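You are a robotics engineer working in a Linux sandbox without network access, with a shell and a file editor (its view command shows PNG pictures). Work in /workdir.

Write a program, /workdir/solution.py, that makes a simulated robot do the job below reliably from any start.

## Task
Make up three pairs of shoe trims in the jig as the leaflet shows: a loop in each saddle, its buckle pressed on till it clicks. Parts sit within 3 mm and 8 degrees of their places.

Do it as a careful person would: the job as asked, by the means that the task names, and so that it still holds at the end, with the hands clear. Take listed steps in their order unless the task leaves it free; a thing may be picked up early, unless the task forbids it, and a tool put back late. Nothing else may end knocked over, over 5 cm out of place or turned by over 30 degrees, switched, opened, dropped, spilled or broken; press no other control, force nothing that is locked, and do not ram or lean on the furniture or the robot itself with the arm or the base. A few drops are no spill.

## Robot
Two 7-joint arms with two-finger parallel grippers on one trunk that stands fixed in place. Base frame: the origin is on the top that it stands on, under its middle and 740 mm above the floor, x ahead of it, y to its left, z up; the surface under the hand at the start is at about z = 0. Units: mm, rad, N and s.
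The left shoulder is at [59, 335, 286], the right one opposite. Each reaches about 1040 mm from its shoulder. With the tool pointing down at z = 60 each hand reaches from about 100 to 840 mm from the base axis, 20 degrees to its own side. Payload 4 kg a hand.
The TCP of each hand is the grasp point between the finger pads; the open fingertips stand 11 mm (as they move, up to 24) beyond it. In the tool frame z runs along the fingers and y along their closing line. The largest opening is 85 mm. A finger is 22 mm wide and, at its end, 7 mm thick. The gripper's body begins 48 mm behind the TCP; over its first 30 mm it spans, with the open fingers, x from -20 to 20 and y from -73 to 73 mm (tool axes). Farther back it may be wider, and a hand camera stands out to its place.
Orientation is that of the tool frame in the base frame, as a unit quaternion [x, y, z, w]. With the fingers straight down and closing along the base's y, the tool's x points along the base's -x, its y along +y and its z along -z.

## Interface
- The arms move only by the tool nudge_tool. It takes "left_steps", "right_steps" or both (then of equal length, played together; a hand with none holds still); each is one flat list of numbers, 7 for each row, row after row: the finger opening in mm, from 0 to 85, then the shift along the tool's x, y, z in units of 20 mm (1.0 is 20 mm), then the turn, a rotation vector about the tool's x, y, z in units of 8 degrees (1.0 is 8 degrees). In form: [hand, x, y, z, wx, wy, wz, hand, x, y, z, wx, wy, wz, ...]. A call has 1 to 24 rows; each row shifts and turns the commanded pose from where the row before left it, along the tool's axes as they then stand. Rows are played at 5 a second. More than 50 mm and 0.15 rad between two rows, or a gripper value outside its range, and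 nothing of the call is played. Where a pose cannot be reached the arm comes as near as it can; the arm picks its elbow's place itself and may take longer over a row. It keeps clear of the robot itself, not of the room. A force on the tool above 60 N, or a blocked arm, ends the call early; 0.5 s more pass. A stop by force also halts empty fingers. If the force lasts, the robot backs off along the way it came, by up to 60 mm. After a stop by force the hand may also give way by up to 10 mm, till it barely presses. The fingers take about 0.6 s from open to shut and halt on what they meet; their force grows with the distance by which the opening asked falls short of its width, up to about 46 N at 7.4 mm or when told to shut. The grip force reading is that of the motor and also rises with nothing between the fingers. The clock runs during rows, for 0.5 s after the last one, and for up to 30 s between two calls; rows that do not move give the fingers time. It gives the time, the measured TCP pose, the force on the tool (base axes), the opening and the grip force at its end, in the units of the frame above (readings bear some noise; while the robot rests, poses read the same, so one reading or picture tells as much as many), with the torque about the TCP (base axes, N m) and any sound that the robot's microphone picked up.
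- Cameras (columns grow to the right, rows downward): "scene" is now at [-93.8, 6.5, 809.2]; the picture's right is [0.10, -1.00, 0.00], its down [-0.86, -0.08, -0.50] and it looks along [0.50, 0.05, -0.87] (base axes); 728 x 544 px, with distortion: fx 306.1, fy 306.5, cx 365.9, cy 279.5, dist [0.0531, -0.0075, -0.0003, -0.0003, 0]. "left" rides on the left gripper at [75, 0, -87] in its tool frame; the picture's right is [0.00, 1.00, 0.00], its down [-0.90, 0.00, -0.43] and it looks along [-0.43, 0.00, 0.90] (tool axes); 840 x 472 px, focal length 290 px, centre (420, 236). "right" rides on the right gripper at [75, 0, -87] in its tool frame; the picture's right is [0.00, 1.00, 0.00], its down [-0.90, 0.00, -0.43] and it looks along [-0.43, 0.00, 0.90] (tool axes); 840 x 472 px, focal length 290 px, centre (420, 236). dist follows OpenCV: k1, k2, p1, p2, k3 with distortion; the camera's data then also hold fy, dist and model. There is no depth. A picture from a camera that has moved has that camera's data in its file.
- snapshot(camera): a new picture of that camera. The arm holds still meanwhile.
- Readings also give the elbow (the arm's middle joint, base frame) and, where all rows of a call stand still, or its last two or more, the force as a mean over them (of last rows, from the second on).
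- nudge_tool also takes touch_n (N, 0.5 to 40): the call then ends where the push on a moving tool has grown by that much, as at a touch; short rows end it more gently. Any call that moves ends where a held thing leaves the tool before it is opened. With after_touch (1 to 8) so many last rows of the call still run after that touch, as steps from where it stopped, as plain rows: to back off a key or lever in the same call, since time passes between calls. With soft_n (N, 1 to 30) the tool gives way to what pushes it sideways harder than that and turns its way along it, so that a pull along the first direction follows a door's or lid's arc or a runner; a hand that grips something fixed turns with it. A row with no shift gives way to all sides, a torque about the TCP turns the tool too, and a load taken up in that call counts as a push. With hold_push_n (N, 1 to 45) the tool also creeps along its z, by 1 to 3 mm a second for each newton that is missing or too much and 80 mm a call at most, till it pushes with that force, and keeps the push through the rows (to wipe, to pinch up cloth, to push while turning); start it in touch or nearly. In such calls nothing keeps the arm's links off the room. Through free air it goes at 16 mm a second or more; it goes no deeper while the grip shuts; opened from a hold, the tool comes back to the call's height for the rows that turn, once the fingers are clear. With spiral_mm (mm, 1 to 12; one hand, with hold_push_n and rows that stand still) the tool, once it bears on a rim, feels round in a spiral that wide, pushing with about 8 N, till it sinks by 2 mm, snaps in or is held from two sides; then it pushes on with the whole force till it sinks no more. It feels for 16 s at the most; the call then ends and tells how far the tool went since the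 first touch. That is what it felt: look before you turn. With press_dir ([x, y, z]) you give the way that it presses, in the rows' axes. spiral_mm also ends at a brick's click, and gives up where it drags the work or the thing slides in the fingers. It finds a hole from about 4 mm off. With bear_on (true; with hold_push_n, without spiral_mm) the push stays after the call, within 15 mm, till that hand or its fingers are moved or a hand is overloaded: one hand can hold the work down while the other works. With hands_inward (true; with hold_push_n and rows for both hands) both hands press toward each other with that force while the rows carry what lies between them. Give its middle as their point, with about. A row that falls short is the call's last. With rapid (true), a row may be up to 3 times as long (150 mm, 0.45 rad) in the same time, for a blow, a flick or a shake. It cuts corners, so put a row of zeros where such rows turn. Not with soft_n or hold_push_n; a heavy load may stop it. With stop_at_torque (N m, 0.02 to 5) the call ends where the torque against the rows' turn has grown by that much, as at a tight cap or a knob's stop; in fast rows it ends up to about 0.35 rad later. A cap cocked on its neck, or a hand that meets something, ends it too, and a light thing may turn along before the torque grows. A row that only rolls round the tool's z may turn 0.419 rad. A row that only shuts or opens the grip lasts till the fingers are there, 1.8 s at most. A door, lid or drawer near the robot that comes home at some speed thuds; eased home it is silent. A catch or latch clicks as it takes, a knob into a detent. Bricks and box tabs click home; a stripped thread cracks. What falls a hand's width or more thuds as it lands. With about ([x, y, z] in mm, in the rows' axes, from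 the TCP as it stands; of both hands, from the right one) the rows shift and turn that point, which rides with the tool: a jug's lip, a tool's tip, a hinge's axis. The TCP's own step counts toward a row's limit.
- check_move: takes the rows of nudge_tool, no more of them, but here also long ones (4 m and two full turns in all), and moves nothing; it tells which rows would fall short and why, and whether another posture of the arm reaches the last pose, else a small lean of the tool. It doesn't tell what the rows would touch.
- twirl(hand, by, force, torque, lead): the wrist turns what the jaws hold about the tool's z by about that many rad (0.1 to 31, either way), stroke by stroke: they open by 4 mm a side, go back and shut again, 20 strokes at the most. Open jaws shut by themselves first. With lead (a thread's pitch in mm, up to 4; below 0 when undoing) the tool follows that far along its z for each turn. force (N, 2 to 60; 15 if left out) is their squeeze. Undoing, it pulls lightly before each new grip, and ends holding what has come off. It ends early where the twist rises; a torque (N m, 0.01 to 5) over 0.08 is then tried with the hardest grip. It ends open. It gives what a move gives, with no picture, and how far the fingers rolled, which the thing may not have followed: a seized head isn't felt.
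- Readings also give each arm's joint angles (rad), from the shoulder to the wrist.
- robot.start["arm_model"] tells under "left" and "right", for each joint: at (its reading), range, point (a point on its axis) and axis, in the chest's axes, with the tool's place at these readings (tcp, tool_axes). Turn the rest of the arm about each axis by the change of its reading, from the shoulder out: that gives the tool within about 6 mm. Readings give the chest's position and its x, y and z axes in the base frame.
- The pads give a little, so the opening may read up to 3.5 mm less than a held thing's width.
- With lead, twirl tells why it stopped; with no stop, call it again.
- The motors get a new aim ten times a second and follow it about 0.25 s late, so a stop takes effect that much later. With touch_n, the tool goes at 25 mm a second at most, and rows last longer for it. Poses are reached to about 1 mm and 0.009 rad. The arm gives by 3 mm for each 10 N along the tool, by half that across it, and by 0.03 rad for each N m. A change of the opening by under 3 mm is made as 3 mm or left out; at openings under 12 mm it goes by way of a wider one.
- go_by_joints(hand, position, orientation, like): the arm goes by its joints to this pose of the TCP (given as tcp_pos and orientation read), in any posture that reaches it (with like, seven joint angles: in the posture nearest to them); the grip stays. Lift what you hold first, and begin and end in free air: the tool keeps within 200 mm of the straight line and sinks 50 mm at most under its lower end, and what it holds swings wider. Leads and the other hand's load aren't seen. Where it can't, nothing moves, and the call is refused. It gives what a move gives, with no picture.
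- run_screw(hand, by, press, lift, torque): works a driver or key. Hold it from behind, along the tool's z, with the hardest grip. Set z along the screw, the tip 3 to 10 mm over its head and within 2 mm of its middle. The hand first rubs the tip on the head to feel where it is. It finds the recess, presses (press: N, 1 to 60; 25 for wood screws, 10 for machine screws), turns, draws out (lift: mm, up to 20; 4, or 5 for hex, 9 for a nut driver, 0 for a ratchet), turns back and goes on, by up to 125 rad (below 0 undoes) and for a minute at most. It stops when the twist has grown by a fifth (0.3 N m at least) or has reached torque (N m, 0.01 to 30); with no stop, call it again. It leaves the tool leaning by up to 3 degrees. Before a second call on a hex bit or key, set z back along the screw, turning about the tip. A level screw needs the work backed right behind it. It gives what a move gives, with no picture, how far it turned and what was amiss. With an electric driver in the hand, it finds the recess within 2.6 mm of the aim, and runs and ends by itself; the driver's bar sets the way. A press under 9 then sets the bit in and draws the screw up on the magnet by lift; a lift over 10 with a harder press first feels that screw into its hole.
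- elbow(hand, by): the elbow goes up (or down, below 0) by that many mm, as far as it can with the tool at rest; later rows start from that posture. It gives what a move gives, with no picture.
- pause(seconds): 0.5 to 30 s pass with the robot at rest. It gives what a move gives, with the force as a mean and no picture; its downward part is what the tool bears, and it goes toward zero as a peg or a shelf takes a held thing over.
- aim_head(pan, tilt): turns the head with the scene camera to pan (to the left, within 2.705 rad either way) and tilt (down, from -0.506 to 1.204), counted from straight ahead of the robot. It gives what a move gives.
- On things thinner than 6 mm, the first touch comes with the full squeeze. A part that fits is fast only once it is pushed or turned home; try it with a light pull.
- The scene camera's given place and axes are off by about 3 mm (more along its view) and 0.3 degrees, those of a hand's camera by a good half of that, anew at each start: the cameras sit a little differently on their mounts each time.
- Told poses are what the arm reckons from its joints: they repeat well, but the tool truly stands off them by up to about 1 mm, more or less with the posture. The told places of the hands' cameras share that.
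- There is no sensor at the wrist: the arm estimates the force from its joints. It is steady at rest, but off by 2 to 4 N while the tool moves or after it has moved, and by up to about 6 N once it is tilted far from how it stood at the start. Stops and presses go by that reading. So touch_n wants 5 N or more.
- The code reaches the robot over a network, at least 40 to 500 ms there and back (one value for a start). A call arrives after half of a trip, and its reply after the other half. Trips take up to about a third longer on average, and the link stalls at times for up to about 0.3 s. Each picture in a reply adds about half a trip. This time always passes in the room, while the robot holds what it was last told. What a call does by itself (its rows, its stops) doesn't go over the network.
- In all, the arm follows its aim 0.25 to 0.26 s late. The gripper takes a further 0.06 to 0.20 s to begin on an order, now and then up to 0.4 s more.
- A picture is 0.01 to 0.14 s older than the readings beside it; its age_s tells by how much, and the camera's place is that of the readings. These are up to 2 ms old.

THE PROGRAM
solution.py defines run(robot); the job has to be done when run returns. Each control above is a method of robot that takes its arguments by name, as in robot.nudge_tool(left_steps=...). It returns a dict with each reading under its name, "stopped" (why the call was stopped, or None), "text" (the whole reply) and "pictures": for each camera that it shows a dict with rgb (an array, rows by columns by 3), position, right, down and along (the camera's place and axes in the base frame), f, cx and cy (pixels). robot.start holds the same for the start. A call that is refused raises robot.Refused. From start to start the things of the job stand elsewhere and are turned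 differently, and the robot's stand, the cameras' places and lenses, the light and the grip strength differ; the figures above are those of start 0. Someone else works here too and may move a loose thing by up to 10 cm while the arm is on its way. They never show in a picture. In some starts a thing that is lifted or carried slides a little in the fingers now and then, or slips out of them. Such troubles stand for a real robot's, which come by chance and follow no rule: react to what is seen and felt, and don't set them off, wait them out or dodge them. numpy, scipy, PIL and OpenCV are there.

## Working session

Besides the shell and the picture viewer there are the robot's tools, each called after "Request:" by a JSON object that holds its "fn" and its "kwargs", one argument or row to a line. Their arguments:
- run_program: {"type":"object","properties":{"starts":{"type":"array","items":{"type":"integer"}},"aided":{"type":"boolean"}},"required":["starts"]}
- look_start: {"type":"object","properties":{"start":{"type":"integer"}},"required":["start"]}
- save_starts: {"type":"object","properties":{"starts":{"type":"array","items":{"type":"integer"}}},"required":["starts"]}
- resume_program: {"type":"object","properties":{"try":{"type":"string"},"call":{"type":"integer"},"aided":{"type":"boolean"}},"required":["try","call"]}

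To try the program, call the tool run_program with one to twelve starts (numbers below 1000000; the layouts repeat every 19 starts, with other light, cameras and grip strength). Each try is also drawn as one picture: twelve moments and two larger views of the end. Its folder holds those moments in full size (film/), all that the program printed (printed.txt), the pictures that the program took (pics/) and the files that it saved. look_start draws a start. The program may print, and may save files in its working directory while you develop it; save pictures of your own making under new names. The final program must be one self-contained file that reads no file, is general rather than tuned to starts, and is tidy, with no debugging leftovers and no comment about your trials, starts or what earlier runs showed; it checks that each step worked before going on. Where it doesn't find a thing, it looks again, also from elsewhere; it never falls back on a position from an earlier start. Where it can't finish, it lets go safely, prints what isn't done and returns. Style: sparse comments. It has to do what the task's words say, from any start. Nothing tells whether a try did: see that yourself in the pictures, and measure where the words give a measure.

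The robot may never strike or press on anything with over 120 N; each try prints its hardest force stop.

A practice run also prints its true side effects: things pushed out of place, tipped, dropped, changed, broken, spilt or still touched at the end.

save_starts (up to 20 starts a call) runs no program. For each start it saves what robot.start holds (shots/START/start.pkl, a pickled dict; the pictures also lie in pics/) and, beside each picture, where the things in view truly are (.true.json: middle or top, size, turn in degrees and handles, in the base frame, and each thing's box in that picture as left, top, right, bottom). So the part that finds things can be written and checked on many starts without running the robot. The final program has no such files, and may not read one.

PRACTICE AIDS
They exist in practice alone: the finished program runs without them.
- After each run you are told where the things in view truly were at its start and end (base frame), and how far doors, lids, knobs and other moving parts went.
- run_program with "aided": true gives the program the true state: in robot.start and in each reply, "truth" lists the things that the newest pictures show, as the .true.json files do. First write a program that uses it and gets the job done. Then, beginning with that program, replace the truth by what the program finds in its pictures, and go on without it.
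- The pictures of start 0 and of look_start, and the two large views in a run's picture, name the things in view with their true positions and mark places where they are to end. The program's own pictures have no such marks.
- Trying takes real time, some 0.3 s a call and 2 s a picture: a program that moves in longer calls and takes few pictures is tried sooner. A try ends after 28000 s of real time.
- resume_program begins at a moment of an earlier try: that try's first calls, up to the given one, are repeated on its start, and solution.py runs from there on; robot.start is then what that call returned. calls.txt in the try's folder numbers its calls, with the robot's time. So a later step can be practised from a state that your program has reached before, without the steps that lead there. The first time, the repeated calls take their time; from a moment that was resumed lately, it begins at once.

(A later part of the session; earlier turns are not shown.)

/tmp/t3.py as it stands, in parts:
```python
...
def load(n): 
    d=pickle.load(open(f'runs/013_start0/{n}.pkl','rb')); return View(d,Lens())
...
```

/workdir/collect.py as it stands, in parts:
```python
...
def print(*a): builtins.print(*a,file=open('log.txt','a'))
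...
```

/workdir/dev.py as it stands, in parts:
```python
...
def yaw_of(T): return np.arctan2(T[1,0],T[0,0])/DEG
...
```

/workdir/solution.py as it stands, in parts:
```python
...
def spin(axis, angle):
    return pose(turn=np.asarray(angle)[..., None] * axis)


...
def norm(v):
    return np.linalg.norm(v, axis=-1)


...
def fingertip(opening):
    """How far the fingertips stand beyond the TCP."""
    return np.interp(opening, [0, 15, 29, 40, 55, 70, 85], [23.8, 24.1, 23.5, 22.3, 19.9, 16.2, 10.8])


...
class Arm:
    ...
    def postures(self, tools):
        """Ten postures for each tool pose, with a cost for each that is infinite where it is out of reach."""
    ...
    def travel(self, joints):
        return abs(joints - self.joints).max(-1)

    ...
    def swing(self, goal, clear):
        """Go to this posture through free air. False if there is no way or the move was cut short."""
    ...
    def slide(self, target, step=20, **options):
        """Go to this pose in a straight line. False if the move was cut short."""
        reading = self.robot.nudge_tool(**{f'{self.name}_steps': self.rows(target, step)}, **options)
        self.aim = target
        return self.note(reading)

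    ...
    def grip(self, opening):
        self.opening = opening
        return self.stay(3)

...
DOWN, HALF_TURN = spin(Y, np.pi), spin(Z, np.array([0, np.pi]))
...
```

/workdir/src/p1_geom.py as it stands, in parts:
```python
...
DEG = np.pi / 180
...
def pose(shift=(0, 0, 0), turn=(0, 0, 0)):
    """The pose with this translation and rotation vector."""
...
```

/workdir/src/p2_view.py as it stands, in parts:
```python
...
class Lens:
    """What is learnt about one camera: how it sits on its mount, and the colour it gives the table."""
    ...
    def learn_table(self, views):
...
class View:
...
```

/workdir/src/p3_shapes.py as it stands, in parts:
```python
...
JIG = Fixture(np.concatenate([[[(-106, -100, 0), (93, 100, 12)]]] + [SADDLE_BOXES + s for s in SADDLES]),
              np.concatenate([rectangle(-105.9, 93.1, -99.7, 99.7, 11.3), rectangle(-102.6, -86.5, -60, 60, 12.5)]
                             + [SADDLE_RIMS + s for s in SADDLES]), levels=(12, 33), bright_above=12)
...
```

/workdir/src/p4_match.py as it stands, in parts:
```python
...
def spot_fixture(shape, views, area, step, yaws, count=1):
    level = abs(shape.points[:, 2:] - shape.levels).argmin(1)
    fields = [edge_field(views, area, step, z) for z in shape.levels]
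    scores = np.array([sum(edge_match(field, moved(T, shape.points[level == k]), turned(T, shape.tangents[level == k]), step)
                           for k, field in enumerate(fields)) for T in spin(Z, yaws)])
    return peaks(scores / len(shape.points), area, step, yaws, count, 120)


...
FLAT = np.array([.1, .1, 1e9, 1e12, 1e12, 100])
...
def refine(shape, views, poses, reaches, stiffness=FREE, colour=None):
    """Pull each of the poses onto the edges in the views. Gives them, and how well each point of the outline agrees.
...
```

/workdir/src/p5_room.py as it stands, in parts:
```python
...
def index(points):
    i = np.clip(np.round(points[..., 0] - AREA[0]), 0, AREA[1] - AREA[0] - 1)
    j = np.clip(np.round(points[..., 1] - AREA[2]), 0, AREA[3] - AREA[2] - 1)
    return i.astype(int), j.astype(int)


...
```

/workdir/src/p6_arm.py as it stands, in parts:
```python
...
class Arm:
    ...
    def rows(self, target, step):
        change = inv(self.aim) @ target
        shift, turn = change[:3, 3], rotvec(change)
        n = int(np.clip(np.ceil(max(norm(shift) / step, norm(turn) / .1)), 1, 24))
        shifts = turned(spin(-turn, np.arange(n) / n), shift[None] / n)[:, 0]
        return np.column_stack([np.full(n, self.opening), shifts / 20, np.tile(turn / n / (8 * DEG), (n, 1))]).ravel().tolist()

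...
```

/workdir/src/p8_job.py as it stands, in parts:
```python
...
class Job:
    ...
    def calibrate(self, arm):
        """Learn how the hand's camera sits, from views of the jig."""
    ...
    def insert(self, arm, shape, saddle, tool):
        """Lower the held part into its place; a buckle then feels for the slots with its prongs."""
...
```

```bash
cd /workdir; ./lg 024_start2 337 350 10;  ./al 024_start2 346 350; ./lg 024_start3 236 250 10; ./al 024_start3 245 249; grep -n "silver" runs/024_start8/log.txt | grep choose | head -5; grep "FAIL" runs/024_start8/log.txt | head | cut -c1-140
```

```text
 #340 inspect right 0.50 [299.1 -279.6 24.1] y30.5 t3.9 err [0.1 0.4 1.1] -1.5 tilt 0
 #350 FAIL pick 1227 right [299.7 -279.3 45.7] y30.5 t177.9 at [301.2 -278.6 99.5] w 42.5
 #350 pick False
#350 t696 choose silver buckle [299.1 -279.6 24.1] y30.5 t3.9
346 nudge r [300.0,-278.8,70.9] F [-1.1,-1.1,1.9] w 42.1 0.1 42.0 touch_n: 15 
347 nudge r [299.6,-279.0,45.7] F [0.7,-1.3,0.4] w 42.1 0.0 42.0 touch_n: 6 
348 nudge r [299.8,-279.2,46.0] F [1.8,-1.3,0.9] w 17.3 0.2 17.0 
349 nudge r [300.0,-279.4,44.9] F [-0.2,-1.0,0.0] w 42.5 0.0 42.0 
350 nudge r [301.2,-278.6,99.5] F [-0.4,-2.3,-1.4] w 42.5 0.1 42.0 
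 #236 press True
#236 t473 choose silver buckle [196.8 -158.6 22.7] y12.3 t0.0
 #240 inspect left 0.61 [197.7 -158.4 24.2] y12.3 t3.4 err [-0.3 0.6 1.2] 0.3 tilt 0
 #247   3 (left hand): the force on the tool passed its limit at 60 N (the readings are from after the stop); the commanded pose is now the mea 
 #249 FAIL pick 1227 left [199. -158.2 45.7] y-167.7 t176.6 at [202.5 -159.7 98.4] w 41.6
 #249 pick False
#249 t493 choose silver buckle [197.7 -158.4 24.2] y12.3 t3.4
245 nudge l [200.8,-157.9,70.3] F [1.0,-2.0,2.7] w 41.6 0.1 42.0 touch_n: 15 
246 nudge l [199.1,-158.0,45.2] F [1.0,-4.0,2.2] w 41.6 0.1 42.0 touch_n: 6 
247 nudge l [200.3,-161.0,51.4] F [1.6,-1.7,2.2] w 16.8 0.0 17.0 the force on the tool passed its limit at 60 N (the readings
248 nudge l [200.2,-160.5,51.2] F [1.5,-1.7,0.9] w 41.6 0.1 42.0 
249 nudge l [202.5,-159.7,98.4] F [-0.9,-1.1,1.3] w 41.6 0.0 42.0 
118:#429 t792 choose silver buckle [ 340.8 -133.2   21.7] y25.9 t0.0
155:#536 t1000 choose silver buckle [ 229.1 -131.4   16. ] y25.4 t0.0
159:#550 t1023 choose silver buckle [ 233.3 -119.8   23.4] y24.6 t4.1
163:#563 t1047 choose silver buckle [ 231.5 -115.9   22.8] y24.8 t4.3
166:#574 t1070 choose silver buckle [ 235.5 -132.4   14.9] y25.4 t178.6
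  #136 FAIL deliver 1301 right [270.5 162.6  54.7] y0.8 t167.8 at [204.6 259.1 103.5] w 21.3
  #201 FAIL lay_aside 1251 left [133.5  57.5  19.8] y29.3 t178.7 at [330.9  94.5  99.4] w 55.5
  #266 FAIL pick 1217 left [335.5  69.1  53.2] y-60.7 t150.7 at [332.1  38.9 107.4] w 41.7
  #332 FAIL pick 1227 left [485.5 306.1  31. ] y73.0 t179.8 at [485.3 306.   98.4] w 41.7
  #550 FAIL pick 1227 right [ 232.3 -118.7   44.9] y-155.4 t175.9 at [ 229.4 -116.4  100. ] w 42.3
  #563 FAIL pick 1227 right [ 230.8 -114.5   43.5] y24.8 t175.7 at [ 229.  -111.3  100.1] w 42.3
```

```bash
cd /workdir; ./an 024_start13 0 9999 400 130 | grep -v " i left 0\| i right 0\|  2  [0-9] (" | head -100
```

```text
#39 t89 SURVEY
#39 t89 tan loop [413.7 -312.8 13.2] y73.4 t12.4
 #51 pick right w66 lean 10
 #58 laid [420. -460. 6.6] y30.0 t0.0
#58 t150 tan loop [420. -460. 6.6] y30.0 t0.0
 #70 pick right w29 lean 6
#82 t197 black loop [318.5 -190.4 13.5] y179.4 t34.2
 #95 pick right w29 lean 34
#108 t244 red loop [252.4 -120.1 16.2] y83.2 t5.9
 #120 pick right w66 lean 6
 #127 laid [420. 20. 6.] y120.0 t0.0
#127 t285 red loop [142.7 -114.2 6.6] y56.2 t1.6
 #139 pick right w29 lean 6
#151 t331 tan loop [394.6 -121.6 6.3] y108.7 t1.5
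 #164 pick right w29 lean 10
#176 t378 black loop [132.9 -399.8 7.2] y6.7 t2.4
 #188 pick right w29 lean 36
 #196 laid [400. -460. 6.] y-30.0 t0.0
#196 t423 black loop [400. -460. 6.] y-30.0 t0.0
 #210 pick right w29 lean 6
 #219 laid [420. -460. 6.] y0.0 t0.0
#219 t468 black loop [420. -460. 6.] y0.0 t0.0
 #233 pick right w29 lean 6
#245 t511 red loop [420. 20. 6.] y120.0 t0.0
 #258 pick right w29 lean 6
#276 t569 AUDIT missing [('buckle', 0), ('buckle', 1), ('buckle', 2), ('buckle', 3), ('buckle', 4), ('buckle', 5)]
#276 t569 black buckle [287.3 -486.8 22.7] y160.6 t0.0
 #288 pick right w29 lean 0
#310 t649 silver buckle [266.3 -543. 22.7] y161.1 t0.0
 #322 pick right w29 lean 0
#344 t718 gold buckle [246.7 -599.5 22.7] y162.7 t0.0
 #358 pick right w29 lean 0
#380 t792 black buckle [161.6 -569.4 22.7] y157.8 t0.0
 #392 pick right w29 lean 6
#417 t886 silver buckle [203.3 -455.9 22.7] y159.9 t0.0
 #433 pick right w29 lean 12
 #440 laid [420. -460. 5.8] y150.0 t0.0
#440 t937 silver buckle [420. -460. 5.8] y150.0 t0.0
 #454 pick right w29 lean 6
 #461  10  3 (right hand): the force on the tool passed its limit at 60 N (the readings are from after the stop); the commanded po
 #479   2 (left hand): the held thing left the tool; the commanded pose is now the measured one 
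#479 t1020 gold buckle [182. -512.4 22.7] y161.1 t0.0
 #493 pick right w29 lean 6
 #506 press False
#506 t1094 gold buckle [268.4 -364.4 39.3] y2.7 t0.0
 #518 pick right w29 lean 6
 #531 press False
#531 t1140 gold buckle [268.3 -364.7 39. ] y0.8 t0.0
 #542   1 (right hand): the force on the tool passed its limit at 60 N (the readings are from after the stop); the commanded pose 
 #543 pick right w29 lean 6
 #556 press False
#556 t1187 gold buckle [268.9 -364.6 39.4] y0.4 t0.0
 #567   1 (right hand): the force on the tool passed its limit at 60 N (the readings are from after the stop); the commanded pose 
 #568 pick right w29 lean 6
 #581 press False
#581 t1249 gold buckle [268.6 -364.7 38.9] y1.0 t0.0
 #594 pick right w29 lean 6
 #607 press False
#607 t1308 gold buckle [268.7 -364.7 39.1] y1.9 t0.0
 #619 pick right w29 lean 6
 #636 sits False buckle 5 [2. -0. 0.3] y4.2 t0.0 e[-6. -1.6 -2.7] -3.4 tilt 16
#657 t1418 SURVEY
#657 t1418 gold buckle [276.7 -364.3 41.8] y8.1 t20.4
 #674 pick right w29 lean 19
 #681  10  3 (right hand): the force on the tool passed its limit at 60 N (the readings are from after the stop); the commanded po
 #687 press False
#687 t1499 gold buckle [268.5 -364.7 39.4] y0.2 t0.0
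 #699 pick right w29 lean 6
 #705 FAIL lay_aside 1251 right [422.9 -459.3 25.6] y-0.4 t173.8 at [422.8 -458.7 102.3] w 28.9
 #710 FAIL lay_aside 1251 right [422.9 -500.8 25.6] y-30.4 t173.8 at [423.4 -500.7 101.9] w 28.9
 #715 FAIL lay_aside 1251 right [422.1 -462.2 25.6] y-60.4 t173.8 at [422.6 -462.2 101.7] w 28.9
 #720 FAIL lay_aside 1251 right [417.8 -462.1 25.6] y-150.4 t173.8 at [417.1 -462.7 101.5] w 28.9
 #725 FAIL lay_aside 1251 right [417.1 -500.7 25.6] y179.6 t173.8 at [416.2 -501.1 102.2] w 28.9
 #730 FAIL put_back 1262 right [271.3 -364. 59.3] y-0.5 t173.8 at [275.1 -364. 100.3] w 37.4
 #730 laid [268.4 -364.7 38.5] y-0.1 t0.0
#730 t1595 gold buckle [268.4 -364.7 38.5] y-0.1 t0.0
 #742 pick right w29 lean 6
 #749  10  3 (right hand): the force on the tool passed its limit at 60 N (the readings are from after the stop); the commanded po
 #759 sits False buckle 5 [2.5 0. -0.5] y4.3 t0.0 e[-5.3 -1.4 -3.5] -3.3 tilt 16
#780 t1685 SURVEY
#780 t1685 gold buckle [276.7 -364.3 41.5] y8.6 t18.3
 #796   3 (right hand): the force on the tool passed its limit at 60 N (the readings are from after the stop); the commanded pose 
 #797 pick right w29 lean 19
 #810 press False
#810 t1771 gold buckle [268.8 -364.8 38.7] y0.6 t0.0
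 #822 pick right w29 lean 6
 #835 press False
#835 t1831 gold buckle [268.4 -364.5 38.9] y2.1 t0.0
 #847 pick right w29 lean 6
 #860 press False
 #875 sits False loop 5 [-0.5 -0. 0.3] y-0.1 t0.0 e[0.3 -0.7 0.3] 0.3 tilt 0
#875 t1911 AUDIT missing [('loop', 5), ('buckle', 5)]
#896 t1944 SURVEY
#917 t1994 SURVEY
#938 t2044 SURVEY
#938 t2044 red loop None
#945 t2072 AUDIT missing [('loop', 5), ('buckle', 5)]
#966 t2108 SURVEY
#987 t2160 SURVEY
#1008 t2208 SURVEY
```

```bash
cd /workdir; ./lg 024_start13 493 531 30 170; ./al 024_start13 496 506; ./lg 024_start13 455 479 30 170;  ./al 024_start13 466 479; grep "^875\|^87[0-4]" runs/024_start13/all.txt | cut -c1-60
```

```text
 #493 pick right w29 lean 6
 #494 held w28.9  [-0.3 0.4 21.2] pitch -5.9 roll -0.1 | was  [0. 0.3 21.2] pitch -5.9 roll -0.1 err [0.3 -0.5 0.9] 0.6 tilt 0
 #496 held w28.9  [-0.7 1. 21.2] pitch -5.9 roll -0.1 | was  [-0.3 0.4 21.2] pitch -5.9 roll -0.1 err [0.9 -1.1 0.6] 0.2 tilt 0
 #499 lower h 2.0 [270.6 -364. 59. ] y0.5 t174.1 off [-0.2 -0.4] F [-0.7, 1.7, 1.5]
 #500 insert True [0.7 -0.6 1.5] w 28.9
 #502 deliver True
 #506 sits True buckle 5 [0.3 0.2 1.3] y2.4 t0.0 err [1.4 -0.4 0.3] 0.7 tilt 0
 #506 press False
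#506 t1094 choose gold buckle [268.4 -364.4 39.3] y2.7 t0.0
 #510 inspect right 0.56 [268.3 -365. 39. ] y2.5 t0.0 err [1.3 -1. -0. ] 0.5 tilt 0
 #518 pick right w29 lean 6
 #519 held w28.9  [-0.4 0.7 21. ] pitch -6.3 roll 0.1 | was  [0.3 0.5 20.9] pitch -6.3 roll 0.1 err [1.3 -1.1 0.7] 0.5 tilt 1
 #521 held w28.9  [-0.8 0.9 21. ] pitch -6.3 roll 0.1 | was  [-0.4 0.7 21. ] pitch -6.3 roll 0.1 err [0.8 -1.1 -0. ] -0.2 tilt 1
 #524 lower h 2.3 [270.6 -364.2 58.8] y0.3 t173.7 off [0.3 0.2] F [0.6, 0.3, -0.2]
 #525  10  3 (right hand): it sank and bears again, or is held from two sides; the commanded pose is now the measured one 
 #525 insert True [-0.1 1.3 2.4] w 28.9
 #527 deliver True
 #531 sits True buckle 5 [0.5 -0.1 1. ] y0.4 t0.0 err [1.3 -0.7 0. ] 0.8 tilt 0
 #531 press False
#531 t1140 choose gold buckle [268.3 -364.7 39. ] y0.8 t0.0
498 nudge r [269.5,-363.3,73.1] F [-0.6,0.4,1.4] w 28.9 53.2 17.0 touch_n: 15 
499 nudge r [270.4,-364.4,61.0] F [-0.7,1.7,1.5] w 28.9 52.6 17.0 touch_n: 6 TOUCH
500 nudge r [271.3,-364.6,60.5] F [-0.7,8.3,7.4] w 28.9 52.9 17.0 hold_push_n: 10,spiral_mm: 4 
501 nudge r [271.2,-364.5,61.0] F [-1.3,2.6,-1.5] w 40.6 0.1 40.0 
502 nudge r [275.3,-366.7,97.1] F [0.3,2.6,-3.2] w 40.6 0.1 40.0 
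503 go_by r [241.3,-393.3,131.5] F [1.0,2.3,-0.8] w 40.6 0.1 
505 go_by r [293.5,-354.0,135.2] F [0.7,-0.8,0.4] w 40.6 0.1 
 #455 held w28.9  [1. -0.4 21. ] pitch -6.1 roll 0.3 | was  [0.7 -0.1 21. ] pitch -6.1 roll 0.3 err [1.6 -0.9 0.6] -0.8 tilt 1
 #457 held w28.9  [1.3 -0.4 20.9] pitch -6.1 roll 0.3 | was  [1. -0.4 21. ] pitch -6.1 roll 0.3 err [1.7 0.5 0.8] 2.9 tilt 1
 #460 lower h 2.9 [268.3 -301.3 58.9] y-2.0 t173.9 off [0.2 0.5] F [-0.5, 1.6, 0.4]
 #461  10  3 (right hand): the force on the tool passed its limit at 60 N (the readings are from after the stop); the commanded pose is now the me 
 #461 insert True [1.5 2.6 2.5] w 28.9
 #463 deliver True
 #467 sits True buckle 4 [0.7 0. 1. ] y1.3 t0.0 err [0.6 -0.4 0. ] 0.7 tilt 0
 #474 lower h -0.3 [267.9 -300.4 65.7] y-89.6 t180.0 off [-0. -0.4] F [-0.9, -0.9, -0.9]
 #477  30 stopped: None heard: snap
 #479   2 (left hand): the held thing left the tool; the commanded pose is now the measured one 
 #479 press True
#479 t1020 choose gold buckle [182. -512.4 22.7] y161.1 t0.0
466 go_by r [293.2,-311.7,135.1] F [-0.4,0.6,-0.7] w 40.6 0.1 
468 go_by r [209.7,-590.3,300.3] F [-0.2,0.8,-2.2] w 40.6 0.2 
469 nudge l [299.8,590.1,299.8] F [0.6,-1.8,-1.5] w 25.4 0.1 24.0 
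470 go_by l [509.9,217.0,265.4] F [0.1,0.6,-1.4] w 25.4 0.0 
471 go_by l [267.6,-300.8,99.9] F [0.1,-0.4,-1.8] w 25.4 0.0 
473 nudge l [268.0,-299.4,79.4] F [1.0,0.0,-1.2] w 25.4 0.1 24.0 touch_n: 15 
474 nudge l [267.9,-300.8,65.4] F [-0.9,-0.9,-0.9] w 21.8 0.4 24.0 touch_n: 6 TOUCH
475 nudge l [267.7,-303.6,64.6] F [-1.6,1.0,12.9] w 22.6 1.0 24.0 hold_push_n: 14 
476 nudge l [267.9,-304.0,64.3] F [-2.7,1.6,22.2] w 22.6 3.2 24.0 hold_push_n: 22 
477 nudge l [267.8,-304.2,63.5] F [-4.4,4.7,29.4] w 23.8 5.5 24.0 hold_push_n: 30 snap 
478 nudge l [267.5,-302.6,64.0] F [-1.6,-2.5,1.9] w 22.2 0.8 24.0 hold_push_n: 2 
479 nudge l [267.8,-300.3,83.7] F [-1.0,-1.0,-2.2] w 22.2 0.0 24.0 the held thing left the tool; the commanded pose is now the 
870 go_by r [242.4, -376.0, 129.4] F [0.4, 2.0, -1.8] w 40.6
872 go_by r [285.8, -392.4, 127.8] F [-1.2, 1.7, 0.1] w 40.6
874 go_by r [283.7, -393.4, 127.4] F [-0.8, 2.7, 0.6] w 40.6
```

```bash
cd /workdir; ./an 024_start1 590 9999 900 110 | grep -v " i left 0\| i right 0\|  2  [0-9] (\|SURVEY\|FAIL lay\|i left False\|pick None\|REFUSED" | head -90; grep REFUSED runs/02[34]_*/log.txt | sed 's/runs.//; s/log.txt//' | cut -c1-90 | head -50
```

```text
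 #595 FAIL put_back 1262 right [145.2 45.8 23.3] y143.8 t139.9 at [193. 5.1 94.6] w 73.9
 #595 laid [135.8 53.7 5.7] y52.3 t179.7
#595 t1372 tan loop [135.8 53.7 5.7] y52.3 t179.7
 #614 pick left w66 lean 42
 #620 FAIL put_back 1262 left [138.8 51.3 22.4] y-37.3 t139.3 at [188.5 14.1 95. ] w 73.9
 #620 laid [135.3 53. 5.8] y52.3 t179.1
#620 t1433 tan loop [135.3 53. 5.8] y52.3 t179.1
 #632 FAIL pick 1214 right [126.8 59.3 21.5] y-37.8 t136.7 at [139.4 71.8 157.7] w 79.2
#632 t1468 tan loop [135.8 52.6 6.2] y52.5 t178.7
 #647 pick left w66 lean 42
 #649 go_by_joints stopped: stopped (left hand): the held thing left the tool; the commanded pose is now the m
 #655 laid [340. -180. 14.5] y0.0 t90.0
#676 t1568 tan loop [154.1 35.9 5.8] y50.7 t179.6
 #695 pick right w66 lean 1
 #702 laid [140. 60. 6.] y-60.0 t180.0
#744 t1747 black loop [430.7 593. 21.5] y88.8 t12.1
#777 t1828 black loop [432.5 587.5 20.7] y86.2 t14.6
#852 t2003 black loop [189.7 400.2 35.3] y12.1 t8.1
 #865 pick left w29 lean 23
#877 t2066 red loop [441.7 380.1 7.1] y145.0 t1.3
 #889 pick left w29 lean 0
#908 t2126 AUDIT missing [('loop', 1), ('loop', 3), ('buckle', 0), ('buckle', 1), ('buckle', 2), ('buckle', 3)
#908 t2126 black loop [431.9 607.1 25.9] y89.5 t166.0
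#976 t2273 black loop [289.4 100.5 25. ] y0.2 t21.7
#1005 t2340 black loop [429.7 577.6 37.6] y84.7 t150.0
#1038 t2415 black loop [248.5 102.2 26.3] y11.9 t129.8
#1048 t2452 black loop [287.4 101.5 27.1] y5.1 t21.4
#1073 t2499 black loop [289.7 100.2 25.9] y1.7 t23.6
#1105 t2575 black loop [429.3 578. 40.7] y84.6 t151.2
#1138 t2647 black loop [360.1 -62.9 18.1] y150.8 t91.5
 #1148 i right False
#1211 t2808 black loop None
#1232 t2857 tan loop [139.6 60.5 5.8] y119.8 t178.2
 #1246 pick right w66 lean 43
 #1254 laid [160. 20. 14.5] y30.0 t90.0
#1254 t2923 tan loop [160. 20. 14.5] y30.0 t90.0
 #1266 i right False
#1287 t2987 tan loop [159.7 21.6 20.6] y29.8 t94.8
#1316 t3054 tan loop [157.3 23.4 15. ] y31.1 t100.8
 #1326 i right False
#1348 t3121 tan loop [377. 162.2 28.2] y-3.5 t26.4
#1373 t3175 tan loop [378.2 165.9 25.3] y-176.0 t28.8
#1422 t3287 tan loop None
#1430 t3316 AUDIT missing [('loop', 1), ('loop', 3), ('buckle', 0), ('buckle', 1), ('buckle', 2), ('buckle', 3
#1494 t3451 black loop None
#1536 t3548 tan loop [159.2 23.2 5.4] y24.9 t104.5
 #1545 i right False
#1610 t3722 tan loop None
#1618 t3753 AUDIT missing [('loop', 1), ('loop', 3), ('buckle', 0), ('buckle', 1), ('buckle', 2), ('buckle', 3
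#1681 t3887 black loop None
#1746 t4043 tan loop None
#1767 t4092 black buckle [158. -175.8 22.7] y-3.4 t0.0
 #1779 pick right w29 lean 18
 #1786 laid [360. -220. 7.5] y0.0 t0.0
#1786 t4142 black buckle [250.3 -57.8 22.7] y-2.5 t0.0
 #1806 pick left w29 lean 0
 #1815 laid [140. 60. 4.7] y150.0 t0.0
#1815 t4210 black buckle [360. -220. 7.5] y0.0 t0.0
 #1829 pick right w29 lean 0
 #1847 sits False buckle 0 [-3.5 0.8 1.8] y-1.6 t0.0 e[3.7 -2.6 -1.2] -0.7 tilt 17
#1868 t4332 black buckle [362.3 -59.3 15.8] y150.7 t84.8
 #1880 i right False
#1901 t4407 black buckle [348.6 166.5 40.1] y-0.7 t17.6
 #1918   4 (left hand): the held thing left the tool; the commanded pose is now the measured one 
 #1918 pick left w29 lean 19
#1962 t4542 black buckle [266.8 99.3 14.5] y6.0 t0.0
#1971 t4574 black buckle [435.3 587.5 7.2] y88.8 t0.0
#2004 t4644 black buckle [140.4 60.3 4.1] y151.1 t0.0
 #2017 pick right w29 lean 12
 #2024 laid [360. -140. 5.4] y120.0 t0.0
#2024 t4698 black buckle [360. -140. 5.4] y120.0 t0.0
 #2038 pick right w29 lean 0
 #2045 laid [360. -140. 4.7] y120.0 t0.0
#2045 t4738 black buckle [360. -140. 4.7] y120.0 t0.0
 #2059 pick right w29 lean 0
 #2066 laid [360. -140. 4.7] y120.0 t0.0
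#2066 t4776 black buckle [360. -140. 4.7] y120.0 t0.0
 #2080 pick right w29 lean 0
 #2087 laid [360. -140. 4.7] y120.0 t0.0
#2087 t4814 black buckle [360. -140. 4.7] y120.0 t0.0
 #2101 pick right w29 lean 0
 #2108 laid [360. -140. 4.7] y120.0 t0.0
#2108 t4851 gold buckle [247.3 -177.7 22.7] y1.8 t0.0
 #2121 pick right w29 lean 0
#2144 t4920 silver buckle [159.6 -55.7 22. ] y-0.0 t0.0
 #2158 pick left w29 lean 0
#2181 t4997 gold buckle [158.5 -116.3 22.4] y0.7 t0.0
 #2195   5 (left hand): the held thing left the tool; the commanded pose is now the measured one 
 #2195 pick left w29 lean 0
#2218 t5059 gold buckle [153.5 -114.6 21.6] y-1.1 t0.0
023_start4/:   REFUSED 81 go_by_joints [362.9  99.1 118.6] it found no way there; nothing 
024_start1/:   REFUSED 79 go_by_joints [380.2 -47.9  97.7] it found no way there; nothing 
024_start1/:   REFUSED 563 go_by_joints [145.2  68.2 100.6] it found no way there; nothing
024_start1/:   REFUSED 564 go_by_joints [ 351.3 -165.5  190.6] it found no way there; noth
024_start1/:   REFUSED 565 go_by_joints [366.3 -28.3 166.4] it found no way there; nothing
024_start1/:   REFUSED 587 go_by_joints [405.9   0.7 315. ] it found no way there; nothing
024_start1/:   REFUSED 588 go_by_joints [309.4 -14.2 200.8] it found no way there; nothing
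024_start1/:   REFUSED 589 go_by_joints [262.2  27.8 344.8] it found no way there; nothing
024_start1/:   REFUSED 590 go_by_joints [233.   22.8 250.3] it found no way there; nothing
024_start1/:   REFUSED 632 go_by_joints [ 72.8 100.2  93.4] it found no way there; nothing
024_start1/:   REFUSED 1255 go_by_joints [158.2  12.6 244.9] it found no way there; nothin
024_start3/:   REFUSED 44 go_by_joints [ 70.3 446.  491.5] it found no way there; nothing 
```

```bash
cd /workdir; ./lg 024_start1 379 440 30 170; ./lg 024_start1 1829 1847 30 170; ./lg 024_start1 2121 2144 30 170; ls runs/024_start1/pics | head -5;  ls runs/024_start1/pics | wc -l
```

```text
 #379 pick right w29 lean 0
 #380 held w26.4  [-0.8 1.1 20.1] pitch -0.1 roll 0.2 | was  [-0.1 -0.2 19.6] pitch -0.1 roll 0.2 err [0.7 -0.7 0.1] 0.2 tilt 0
 #382 held w26.4  [-0.3 1. 20.1] pitch -0.1 roll 0.2 | was  [-0.8 1.1 20.1] pitch -0.1 roll 0.2 err [0.8 -1.4 0.2] -0.1 tilt 0
 #385 lower h 2.2 [352.8 35.7 52.1] y0.0 t179.8 off [2.4 0. ] F [2.2, -0.3, 2.2]
 #385 insert True [2.4 0. 2.2] w 26.4
 #387 deliver True
 #395 sits False loop 2 [4. 0. 0.5] y0.0 t0.0 err [1.3 -1.6 0.5] -0.1 tilt 0
#416 t966 SURVEY 2 rests; black b 0.64 [158 -176 23]; black b 0.62 [250 -58 23]; gold b 0.61 [248 -178 23]; silver b 0.55 [249 -119 22]; red l 0.70 [356 35 33]; gold b 0.
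#416 t966 choose red loop [356.2 35. 32.6] y-0.1 t1.4
 #420 inspect left 0.83 [353.4 35.3 33.5] y-0.3 t3.1 err [-1.6 -0.7 1.5] -0.3 tilt 0
 #428 pick left w29 lean 3
 #429 held w26.4  [0.5 -0.1 24.2] pitch 2.8 roll 0.0 | was  [0.2 -0.1 23. ] pitch 0.0 roll -0.0 err [-0.6 -0.1 -0.3] -0.8 tilt 3
 #431 held w26.4  [0.9 -0.1 24.3] pitch 2.8 roll 0.0 | was  [0.5 -0.1 24.2] pitch 2.8 roll 0.0 err [-0.5 -0.7 -1.1] -0.9 tilt 4
 #434 lower h 0.4 [352.5 35.5 56.2] y0.0 t177.2 off [-0.1 0.2] F [-0.6, -0.3, 0.7]
 #434 insert True [-0.1 0.2 0.4] w 26.4
 #436 deliver True
 #440 sits True loop 2 [0.5 0.3 0.3] y0.3 t0.0 err [0.4 -0.5 0.3] -0.4 tilt 0
#440 t1019 choose tan loop [165.7 131.4 6.1] y86.4 t170.8
 #1829 pick right w29 lean 0
 #1830 held w28.4  [0.2 0.8 20.9] pitch -0.2 roll 0.1 | was  [0.2 0.3 20.8] pitch -0.2 roll 0.1 err [0.4 -0.9 -0.3] 0.4 tilt 1
 #1832 held w28.4  [-6. -0.7 20.9] pitch -0.2 roll 0.1 | was  [0.2 0.8 20.9] pitch -0.2 roll 0.1 err [6.1 -1.3 -4.5] -1.0 tilt 1
 #1835 lower h 2.5 [350.3 163.3 58.8] y-178.6 t179.7 off [0.6 0.6] F [-0.4, 0.2, 0.9]
 #1836 insert True [0.3 1.8 1.9] w 28.4
 #1838 deliver True
 #1847 sits False buckle 0 [-3.5 0.8 1.8] y-1.6 t0.0 err [3.7 -2.6 -1.2] -0.7 tilt 17
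 #2121 pick right w29 lean 0
 #2122 held w28.7  [0.4 -0.4 21.2] pitch 0.2 roll 0.1 | was  [-0.1 -0.3 21.1] pitch 0.2 roll 0.1 err [0.5 -0.8 0.6] -0.4 tilt 1
 #2124 held w28.7  [0.3 -1. 21.1] pitch 0.2 roll 0.1 | was  [0.4 -0.4 21.2] pitch 0.2 roll 0.1 err [0.6 -0.7 -0.2] -1.2 tilt 3
 #2127 lower h 2.2 [356.3 35.6 59.2] y-178.7 t179.7 off [-0. 0.] F [1.3, 0.4, 1.2]
 #2128  10  3 (right hand): it sank and bears again, or is held from two sides; the commanded pose is now the measured one 
 #2128 insert True [-0.3 -1.5 1.7] w 28.7
 #2130 deliver True
 #2134 sits True buckle 2 [1.2 0.4 0.1] y-0.2 t0.0 err [1.5 -1. -0.9] -0.4 tilt 0
 #2139 lower h -0.4 [356.3 34.6 65.7] y89.9 t180.0 off [0.2 0.8] F [0.8, 0.0, 2.1]
 #2142  30 stopped: None heard: snap
 #2143  2  5 (right hand): the held thing left the tool; the commanded pose is now the measured one 
 #2144 press True
#2144 t4920 choose silver buckle [159.6 -55.7 22. ] y-0.0 t0.0
000_left.json
000_left.png
000_right.json
000_right.png
000_scene.json
2146
```

```bash
cd /workdir; ls runs/024_start1/pics | sed -n '7,16p'; cat runs/024_start1/pics/$(ls runs/024_start1/pics | grep json | grep -v true| sed -n 8p) | tr -d ' \n' | cut -c1-500; echo; grep -c snaps runs/024_start1/all.txt; sed -n 1,12p runs/024_start1/all.txt | cut -c1-80; du -sh runs; df -h . | tail -1
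```

```text
004_left.json
004_left.png
007_left.json
007_left.png
010_left.json
010_left.png
012_left.json
012_left.png
015_left.json
015_left.png
{"position":[380.2,97.8,330.0],"right":[-0.5033,-0.8641,0.0035],"down":[-0.8374,0.4888,0.2447],"along":[-0.2131,0.1203,-0.9696],"f":289.6,"cx":420.0,"cy":236.0,"age_s":0.114}

0
1 go_by r [299.7, -590.6, 299.5] F [1.4, 0.3, 0.4] w 85.3 0.0    
2 go_by l [287.3, 49.2, 134.4] F [0.5, -0.4, -1.2] w 85.3 0.1    
4 go_by l [336.2, 119.4, 144.7] F [-1.2, -0.8, -1.0] w 85.3 0.1    
6 go_by l [266.8, 48.9, 126.1] F [-0.1, -1.2, 0.1] w 85.3 0.0    
8 go_by l [273.3, 105.6, 140.2] F [-0.8, -0.9, -1.5] w 85.3 0.0    
10 go_by l [332.1, 126.2, 229.5] F [0.1, 1.2, -1.5] w 85.3 0.0    
12 go_by l [323.8, 297.9, 229.3] F [0.2, -0.9, -1.1] w 85.3 0.1    
14 go_by l [196.1, 324.5, 229.7] F [0.2, -0.4, 0.1] w 85.3 0.1    
16 go_by l [175.7, 449.9, 229.4] F [-0.8, -2.1, 0.2] w 85.3 0.0    
18 go_by l [351.8, 449.8, 229.2] F [-0.8, -0.3, 0.2] w 85.3 0.0    
20 go_by l [169.4, 119.3, 234.6] F [0.7, -0.6, -1.9] w 85.3 0.0    
22 go_by l [300.3, 589.9, 299.7] F [-0.7, 0.1, 0.4] w 85.3 0.0    
4.0G	runs
/dev/vda        252G  5.6G   76G   7% /
```

```bash
cd /workdir; cat >> dev.py <<'E'
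class Run:
    """views of a try by call number"""
    def __init__(s,name):
        s.dir=f'/workdir/runs/{name}/'
        calls=[int(l.split()[0]) for l in open(s.dir+'calls.txt') if l.split()[-1]=='snapshot']
        files=sorted((f for f in os.listdir(s.dir+'pics') if f.endswith('.png') and not f.startswith('000')),key=lambda f:int(f.split('_')[0]))
        assert len(calls)==len(files),(len(calls),len(files))
        s.files=dict(zip(calls,files)); s.lens={a:Lens() for a in('left','right')}
        s.w={}; last={'l':85,'r':85}; rows={}
        for l in open(s.dir+'all.txt'):
            p=l.split(); rows[int(p[0])]=(p[2],float(p[p.index('w')+1]))
        for n in range(1,max(calls)+1):
            if n in rows: last[rows[n][0]]=rows[n][1]
            if n in s.files: s.w[n]=last[s.files[n].split('_')[1][0]]
        f=f'/tmp/lens_{name}.pkl'
        if os.path.exists(f): s.lens,s.jigs=pickle.load(open(f,'rb')); return
        s.jigs={}
        for a,l in s.lens.items():
            ns=[n for n in calls if a in s.files[n]]
            V=[s.view(n) for n in ns[:4]]; l.learn_table([s.view(n) for n in ns[:9]])
            jig=spot_fixture(JIG,V,(100,520,-500,400),2,np.arange(-2,3)*DEG)[0][1]
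            s.jigs[a],sc=calibrate(l,V,jig)
        pickle.dump((s.lens,s.jigs),open(f,'wb'))
    def view(s,n):
        f=s.files[n]; p=json.load(open(s.dir+'pics/'+f[:-3]+'json')); p['rgb']=np.array(Image.open(s.dir+'pics/'+f).convert('RGB'))
        a=f.split('_')[1][:-4]; v=View(p,s.lens[a],s.w[n]); v.arm=a; v.n=n; return v
    def views(s,a,b): return [s.view(n) for n in s.files if a<=n<=b]
E
cat > /tmp/e2.py <<'E'
import sys; sys.path.insert(0,'/workdir')
from dev import *
r=Run('024_start1'); print({a:T[:2,3] for a,T in r.jigs.items()})
for a,b in ((382,382),(388,391),(388,395),(1832,1832),(2124,2124),(431,431)):
    V=r.views(a,b)
    for dx in (0,-1.5,-3,-4.5):
        T=pose(X*dx)@r.jigs[V[0].arm]
        P,s=refine(JIG,V,T[None],(5,4,3,2,2),FLAT); print(a,b,V[0].arm,dx,P[0,:2,3],yaw_of(P[0]).round(2),s)
E
python /tmp/e2.py
```

```text
{'left': array([311.02,  99.55]), 'right': array([312.07,  98.7 ])}Traceback (most recent call last):
  File "/tmp/e2.py", line 7, in <module>
    T=pose(X*dx)@r.jigs[V[0].arm]
                        ~^^^
IndexError: list index out of range
```

```bash
cd /workdir; sed -n 376,400p runs/024_start1/calls.txt | tr '\n' ';'; ./al 024_start1 378 386 | cut -c1-60
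```

```text
376 885.4 s nudge_tool;377 887.2 s nudge_tool;378 889.4 s nudge_tool;379 889.7 s snapshot;380 892.1 s go_by_joints;381 892.4 s snapshot;382 893.1 s check_move;383 895.6 s nudge_tool;384 898.4 s nudge_tool;385 900.3 s nudge_tool;386 901.9 s nudge_tool;387 903.3 s go_by_joints;388 903.6 s snapshot;389 906.4 s go_by_joints;390 906.7 s snapshot;391 911.2 s go_by_joints;392 911.5 s snapshot;393 917.5 s go_by_joints;394 917.9 s snapshot;395 920.9 s go_by_joints;396 921.3 s snapshot;397 923.9 s go_by_joints;398 924.2 s snapshot;399 935.7 s go_by_joints;400 936.0 s snapshot;378 nudge r [140.6,20.8,26.0] F [0.7,0.8,2.4] w 26.4 20.3 23
379 nudge r [140.9,20.5,102.2] F [0.0,-0.4,-0.4] w 26.4 20.5
381 go_by r [353.1,35.6,108.3] F [0.5,0.7,1.0] w 26.4 21.0 
384 nudge r [352.3,35.4,65.6] F [0.8,-0.6,2.3] w 26.4 20.2 2
385 nudge r [355.2,35.7,54.3] F [2.2,-0.3,2.2] w 26.4 20.7 2
386 nudge r [352.6,35.7,53.9] F [0.6,0.5,1.0] w 40.0 0.1 40.
```

```bash
cd /workdir; python - <<'E'
s=open('dev.py').read()
s=s.replace("""        files=sorted((f for""","""        for l in open(s.dir+'log.txt'):
            if 'REFUSED' in l: k=int(l.split()[1]); calls=[c+(c>=k) for c in calls]
        files=sorted((f for""")
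open('dev.py','w').write(s)
E
python /tmp/e2.py
```

```text
{'left': array([311.02,  99.55]), 'right': array([312.07,  98.7 ])}
382 382 right 0 [312.21  98.77] -0.12 [0.55]
382 382 right -1.5 [312.21  98.77] -0.12 [0.55]
382 382 right -3 [308.58  98.66] -0.04 [0.33]
382 382 right -4.5 [308.58  98.65] -0.04 [0.33]
388 391 right 0 [312.25  98.53] -0.13 [0.83]
388 391 right -1.5 [312.25  98.53] -0.13 [0.83]
388 391 right -3 [308.9   98.52] -0.11 [0.45]
388 391 right -4.5 [308.5   98.53] -0.13 [0.42]
388 395 right 0 [312.3   98.55] -0.13 [0.78]
388 395 right -1.5 [312.3   98.55] -0.13 [0.78]
388 395 right -3 [308.6   98.52] -0.1 [0.41]
388 395 right -4.5 [308.41  98.53] -0.12 [0.4]
1832 1832 right 0 [312.31  98.87] -0.08 [0.68]
1832 1832 right -1.5 [312.31  98.87] -0.08 [0.68]
1832 1832 right -3 [307.3   98.89] -0.24 [0.35]
1832 1832 right -4.5 [306.37  98.87] -0.09 [0.32]
2124 2124 right 0 [312.08  98.7 ] -0.12 [0.64]
2124 2124 right -1.5 [312.08  98.7 ] -0.12 [0.63]
2124 2124 right -3 [309.8   98.72] -0.14 [0.37]
2124 2124 right -4.5 [305.74  98.7 ] -0.18 [0.33]
431 431 left 0 [311.21 100.03] -0.54 [0.44]
431 431 left -1.5 [311.21 100.02] -0.55 [0.44]
431 431 left -3 [307.36  99.95] -0.49 [0.31]
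431 431 left -4.5 [307.34  99.97] -0.49 [0.31]
```

```bash
cd /workdir; cat > exhead.py <<'E'
np.set_printoptions(precision=1, suppress=True, linewidth=250)
def truth(robot, arm, near, name='pronged buckle'):
    ts=[t for t in robot.snapshot(camera=arm.name)['truth'] if t['name']==name]
    t=min(ts,key=lambda t:norm(np.array(t['centre'])-near)); return pose(t['centre'],Z*t['yaw']*DEG),t
def goto(arm,T):
    q,c=arm.postures(T); c=c+.3*arm.travel(q); return arm.swing(q[c.argmin()],lambda t:t[:,2,3]>60)
def F(arm): return np.array(arm.reading[arm.name+'_ft_force'])
def G(arm): return arm.reading[arm.name+'_grasp_force']
E
cat > ex9.py <<'E'
def run(robot):
    arm=Arm(robot,'right'); near=np.array([313,-204,23.])
    goto(arm,pose(near+100*Z)@DOWN)
    for lift,k in ((1.0,3),(1.0,7),(1.0,14),(.3,3),(.3,7),(.3,14),(-.5,3),(-.5,7),(-.5,14),(1.8,3)):
        B,t=truth(robot,arm,near); near=B[:3,3].copy(); floor=18 if near[2]>20 else 6
        B[2,3]=floor
        tool=B@spin(Z,np.pi/2)@DOWN
        if tool[:3,0]@arm.tool[:3,0]<0: tool=tool@spin(Z,np.pi)
        tool=pose(Z*(fingertip(55)+lift)+[-1,-.3,0])@tool
        arm.grip(66); arm.slide(pose(Z*20)@tool); arm.slide(tool,step=3); z0=arm.tool[2,3]
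        arm.grip(55-k); a=(arm.width,G(arm),arm.tool[2,3]-z0,F(arm)[2])
        arm.slide(pose(Z*25)@tool,step=8); B2,t2=truth(robot,arm,near+25*Z)
        print(lift,k,'z0 %.1f'%z0,np.array(a),'lifted',arm.width,G(arm),t2['centre'],t2['tilt'],t2['yaw'])
        arm.slide(pose(Z*.5)@tool,step=4); arm.grip(66); arm.slide(pose(Z*70)@tool)
E
cat src/p[1-7]*.py exhead.py ex9.py > solution.py
```

```text
(no output)
```

Request:
{"fn": "run_program", "kwargs": {
  "starts": [0],
  "aided": true
}}

```text
start 0: the program ran to its end; ended at 137 s after 101 calls; force stops 0; side effects: none; picture: runs/025_start0/film.png
truly, at the start (base frame, mm): slotted loop middle [364.0, 112.0, 21.0], turned -100.0 degrees; slotted loop middle [374.0, 234.0, 15.0], turned -141.0 degrees; slotted loop middle [222.0, -106.0, 12.0], turned 19.0 degrees; slotted loop middle [368.0, 330.0, 6.0], turned 0.0 degrees; slotted loop middle [274.0, 214.0, 24.0], turned 145.0 degrees; slotted loop middle [265.0, 328.0, 6.0], turned -172.0 degrees; pronged buckle middle [203.0, -307.0, 23.0], turned -12.0 degrees; pronged buckle middle [313.0, -204.0, 23.0], turned -11.0 degrees; pronged buckle middle [224.0, -189.0, 23.0], turned -10.0 degrees; pronged buckle middle [302.0, -263.0, 23.0], turned -9.0 degrees; pronged buckle middle [214.0, -248.0, 23.0], turned -8.0 degrees; pronged buckle middle [292.0, -322.0, 23.0], turned -7.0 degrees; leaflet middle [562.0, -81.0, 133.0], turned -100.0 degrees; buckle rest middle [258.0, -255.0, 9.0], turned -100.0 degrees; loop rest middle [285.0, 194.0, 9.0], turned -81.0 degrees; gauge peg middle [355.0, 416.0, 45.0], turned -90.0 degrees
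truly, at the end (base frame, mm): slotted loop middle [364.0, 112.0, 21.0], turned -100.0 degrees; slotted loop middle [374.0, 234.0, 15.0], turned -141.0 degrees; slotted loop middle [222.0, -106.0, 12.0], turned 19.0 degrees; slotted loop middle [368.0, 330.0, 6.0], turned 0.0 degrees; slotted loop middle [274.0, 214.0, 24.0], turned 145.0 degrees; slotted loop middle [265.0, 328.0, 6.0], turned -172.0 degrees; pronged buckle middle [205.0, -306.0, 23.0], turned -12.0 degrees; pronged buckle middle [313.0, -201.0, 23.0], turned -15.0 degrees; pronged buckle middle [226.0, -188.0, 23.0], turned -10.0 degrees; pronged buckle middle [304.0, -263.0, 23.0], turned -9.0 degrees; pronged buckle middle [215.0, -247.0, 23.0], turned -8.0 degrees; pronged buckle middle [293.0, -322.0, 23.0], turned -7.0 degrees; buckle rest middle [260.0, -255.0, 9.0], turned -100.0 degrees; leaflet middle [562.0, -81.0, 133.0], turned -100.0 degrees; loop rest middle [285.0, 194.0, 9.0], turned -81.0 degrees; gauge peg middle [355.0, 416.0, 45.0], turned -90.0 degrees
1.0 3 z0 38.1 [50.7  6.9  2.2  7.3] lifted 52.0 0.0 [313.0, -204.0, 23.0] 0 -11.0
1.0 7 z0 38.7 [46.3  4.2  3.3  8. ] lifted 48.4 0.1 [314.0, -204.0, 23.0] 0 -12.0
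1.0 14 z0 38.4 [39.5  5.   6.  19.1] lifted 41.1 0.0 [313.0, -204.0, 23.0] 0 -13.0
0.3 3 z0 38.2 [50.7  6.7  2.1  6.4] lifted 52.0 0.1 [314.0, -204.0, 23.0] 0 -13.0
0.3 7 z0 38.2 [48.1  0.4  3.8  2.9] lifted 48.1 0.0 [313.0, -204.0, 23.0] 0 -13.0
0.3 14 z0 37.0 [40.  10.   6.8 20.2] lifted 40.8 0.1 [313.0, -203.0, 23.0] 0 -14.0
-0.5 3 z0 38.0 [52.5  0.6  1.5  3.8] lifted 52.0 0.1 [314.0, -202.0, 23.0] 0 -15.0
-0.5 7 z0 36.5 [49.7 16.6  4.3 14.7] lifted 48.4 0.1 [314.0, -202.0, 23.0] 0 -15.0
-0.5 14 z0 36.7 [40.3 10.8  6.9 18.1] lifted 41.1 0.1 [314.0, -201.0, 23.0] 0 -15.0
1.8 3 z0 39.3 [52.5  0.7  0.4  2.8] lifted 52.5 0.0 [313.0, -201.0, 23.0] 0 -15.0
```

```bash
cd /workdir; cat /tmp/pl.py | head -40; cat > ex10.py <<'E'
def run(robot):
    arm=Arm(robot,'right'); 
    for near,dy,turn,force in (((313,-204,23.),-30,0,6),((302,-263,23.),-26,25,6),((292,-322,23.),17,0,8),((224,-189,23.),-30,0,4)):
        near=np.array(near)
        goto(arm,pose(near+100*Z+[40,0,0])@DOWN)
        B,t=truth(robot,arm,near); B[2,3]=22.65
        ref=pose(B[:3,3],Z*-10*DEG)
        tool=pose(Z*21.4+[-1,-.3,0])@B@DOWN
        if near[0]<250: tool=tool@pose(Z*22)@spin(Y,-8*DEG)@pose(Z*-22)
        arm.grip(41); arm.slide(pose(Z*30)@tool); arm.slide(tool,step=3); arm.grip(17); arm.slide(pose(Z*20)@tool,step=8)
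        t2=pose(ref[:3,1]*dy+Z*3)@tool@spin(Z,turn*DEG); arm.slide(pose(Z*10)@t2); arm.slide(t2,step=4); arm.grip(40); arm.slide(pose(Z*60)@t2)
        B,t=truth(robot,arm,t2[:3,3]-30*Z); print('dropped',t['centre'],t['yaw'],t['tilt'])
        top=pose(B[:3,3]+Z*(3+24))@spin(Z,(t['yaw']+90)*DEG)@DOWN
        if near[0]<250: top=pose(top[:3,3]-24*Z)@spin(Y,6*DEG)@pose(24*Z-top[:3,3])@top
        arm.grip(16); arm.slide(pose(Z*50)@top); arm.slide(pose(Z*-6)@top,step=2,touch_n=5); print(' touch',arm.tool[:3,3],F(arm))
        d=95+40-(B[:3,3]-[258,-255,0])@ref[:3,0]
        down=(-arm.tool[2,:3]).tolist()
        r=arm.slide(pose(ref[:3,0]*d)@arm.aim,step=6,hold_push_n=force,press_dir=down); print(' dragged',d,r,arm.tool[:3,3],F(arm),str(arm.reading['stopped'])[:90],arm.reading.get('heard'))
        arm.aim=arm.tool; arm.slide(pose(Z*70)@arm.aim)
        B,t=truth(robot,arm,arm.tool[:3,3]-90*Z); print(' now',t['centre'],t['yaw'],t['tilt'])
E
cat src/p[1-7]*.py exhead.py ex10.py > solution.py
```

```text
exec(open('/workdir/dev.py').read())
class R: pass
def fake(n):
    r=R(); r.start=pickle.load(open(f'/workdir/shots/{n}/start.pkl','rb')); return r
def room_of(n):
    f=f'/tmp/room{n}.pkl'; d=dataset(n); sc=View(d['scene'],Lens()); sc.lens.learn_table([sc]); room=Room(sc,d['jig'])
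    V=d['survey']+d['cal']; jy=int(d['jig'][1,3]); area=(30,560,max(jy-560,-800),jy+560)
    if os.path.exists(f):
        room.rests,L=pickle.load(open(f,'rb')); room.loose=[Item(LOOP if a=='loop' else BUCKLE,*b) for a,*b in L]
    else:
        room.find_rests(V,area); room.find_parts(V,area); pickle.dump((room.rests,[(i.shape.name,i.colour,i.pose,i.score) for i in room.loose]),open(f,'wb'))
    room.find_clutter(V,area); return d,room
if __name__=='__main__':
  for n in map(int,sys.argv[1:]):
    d,room=room_of(n); r=fake(n); arms=[Arm(r,'left'),Arm(r,'right')]; t0=time.time(); out=[]
    for it in room.loose:
        t=min((t for t in d['things'] if t['name'] in KINDS),key=lambda t:norm(it.pose[:3,3]-t['centre']))
        if norm(it.pose[:3,3]-t['centre'])>10: continue
        k=WANTED[it.shape].index(it.colour)+3; P=Planner(room,arms,it,k,[]); p=P.grasp(arms,lambda a:0)
        if p is None: out.append(f'NONE {it.shape.name} {t["centre"]} {t["tilt"]}'); continue
        arm,G,w,o,q=p; di=P.seating(arm,G[None])[1].min(); ti=P.tightness((it.pose@G)[None],w,o)[0]
        if di==np.inf or ti>1 or o-w<9:
            s=f'{it.shape.name} {t["centre"]} t{t["tilt"]} {arm.name} w{w:.0f} m{(o-w)/2} lean {lean(it.pose@G)/DEG:.0f}/{lean(G)/DEG:.0f} tight {ti:.1f} '
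            if di==np.inf: c,T,_=P.staging(arm,G,w); s+=f'stage {c:.1f} {T[:3,3].round()} t{tilt_of(T):.0f}'
            out.append(s)
    print(n,'%.0fs'%(time.time()-t0),len(room.loose),'\n   '.join(['']+out),flush=True)
```

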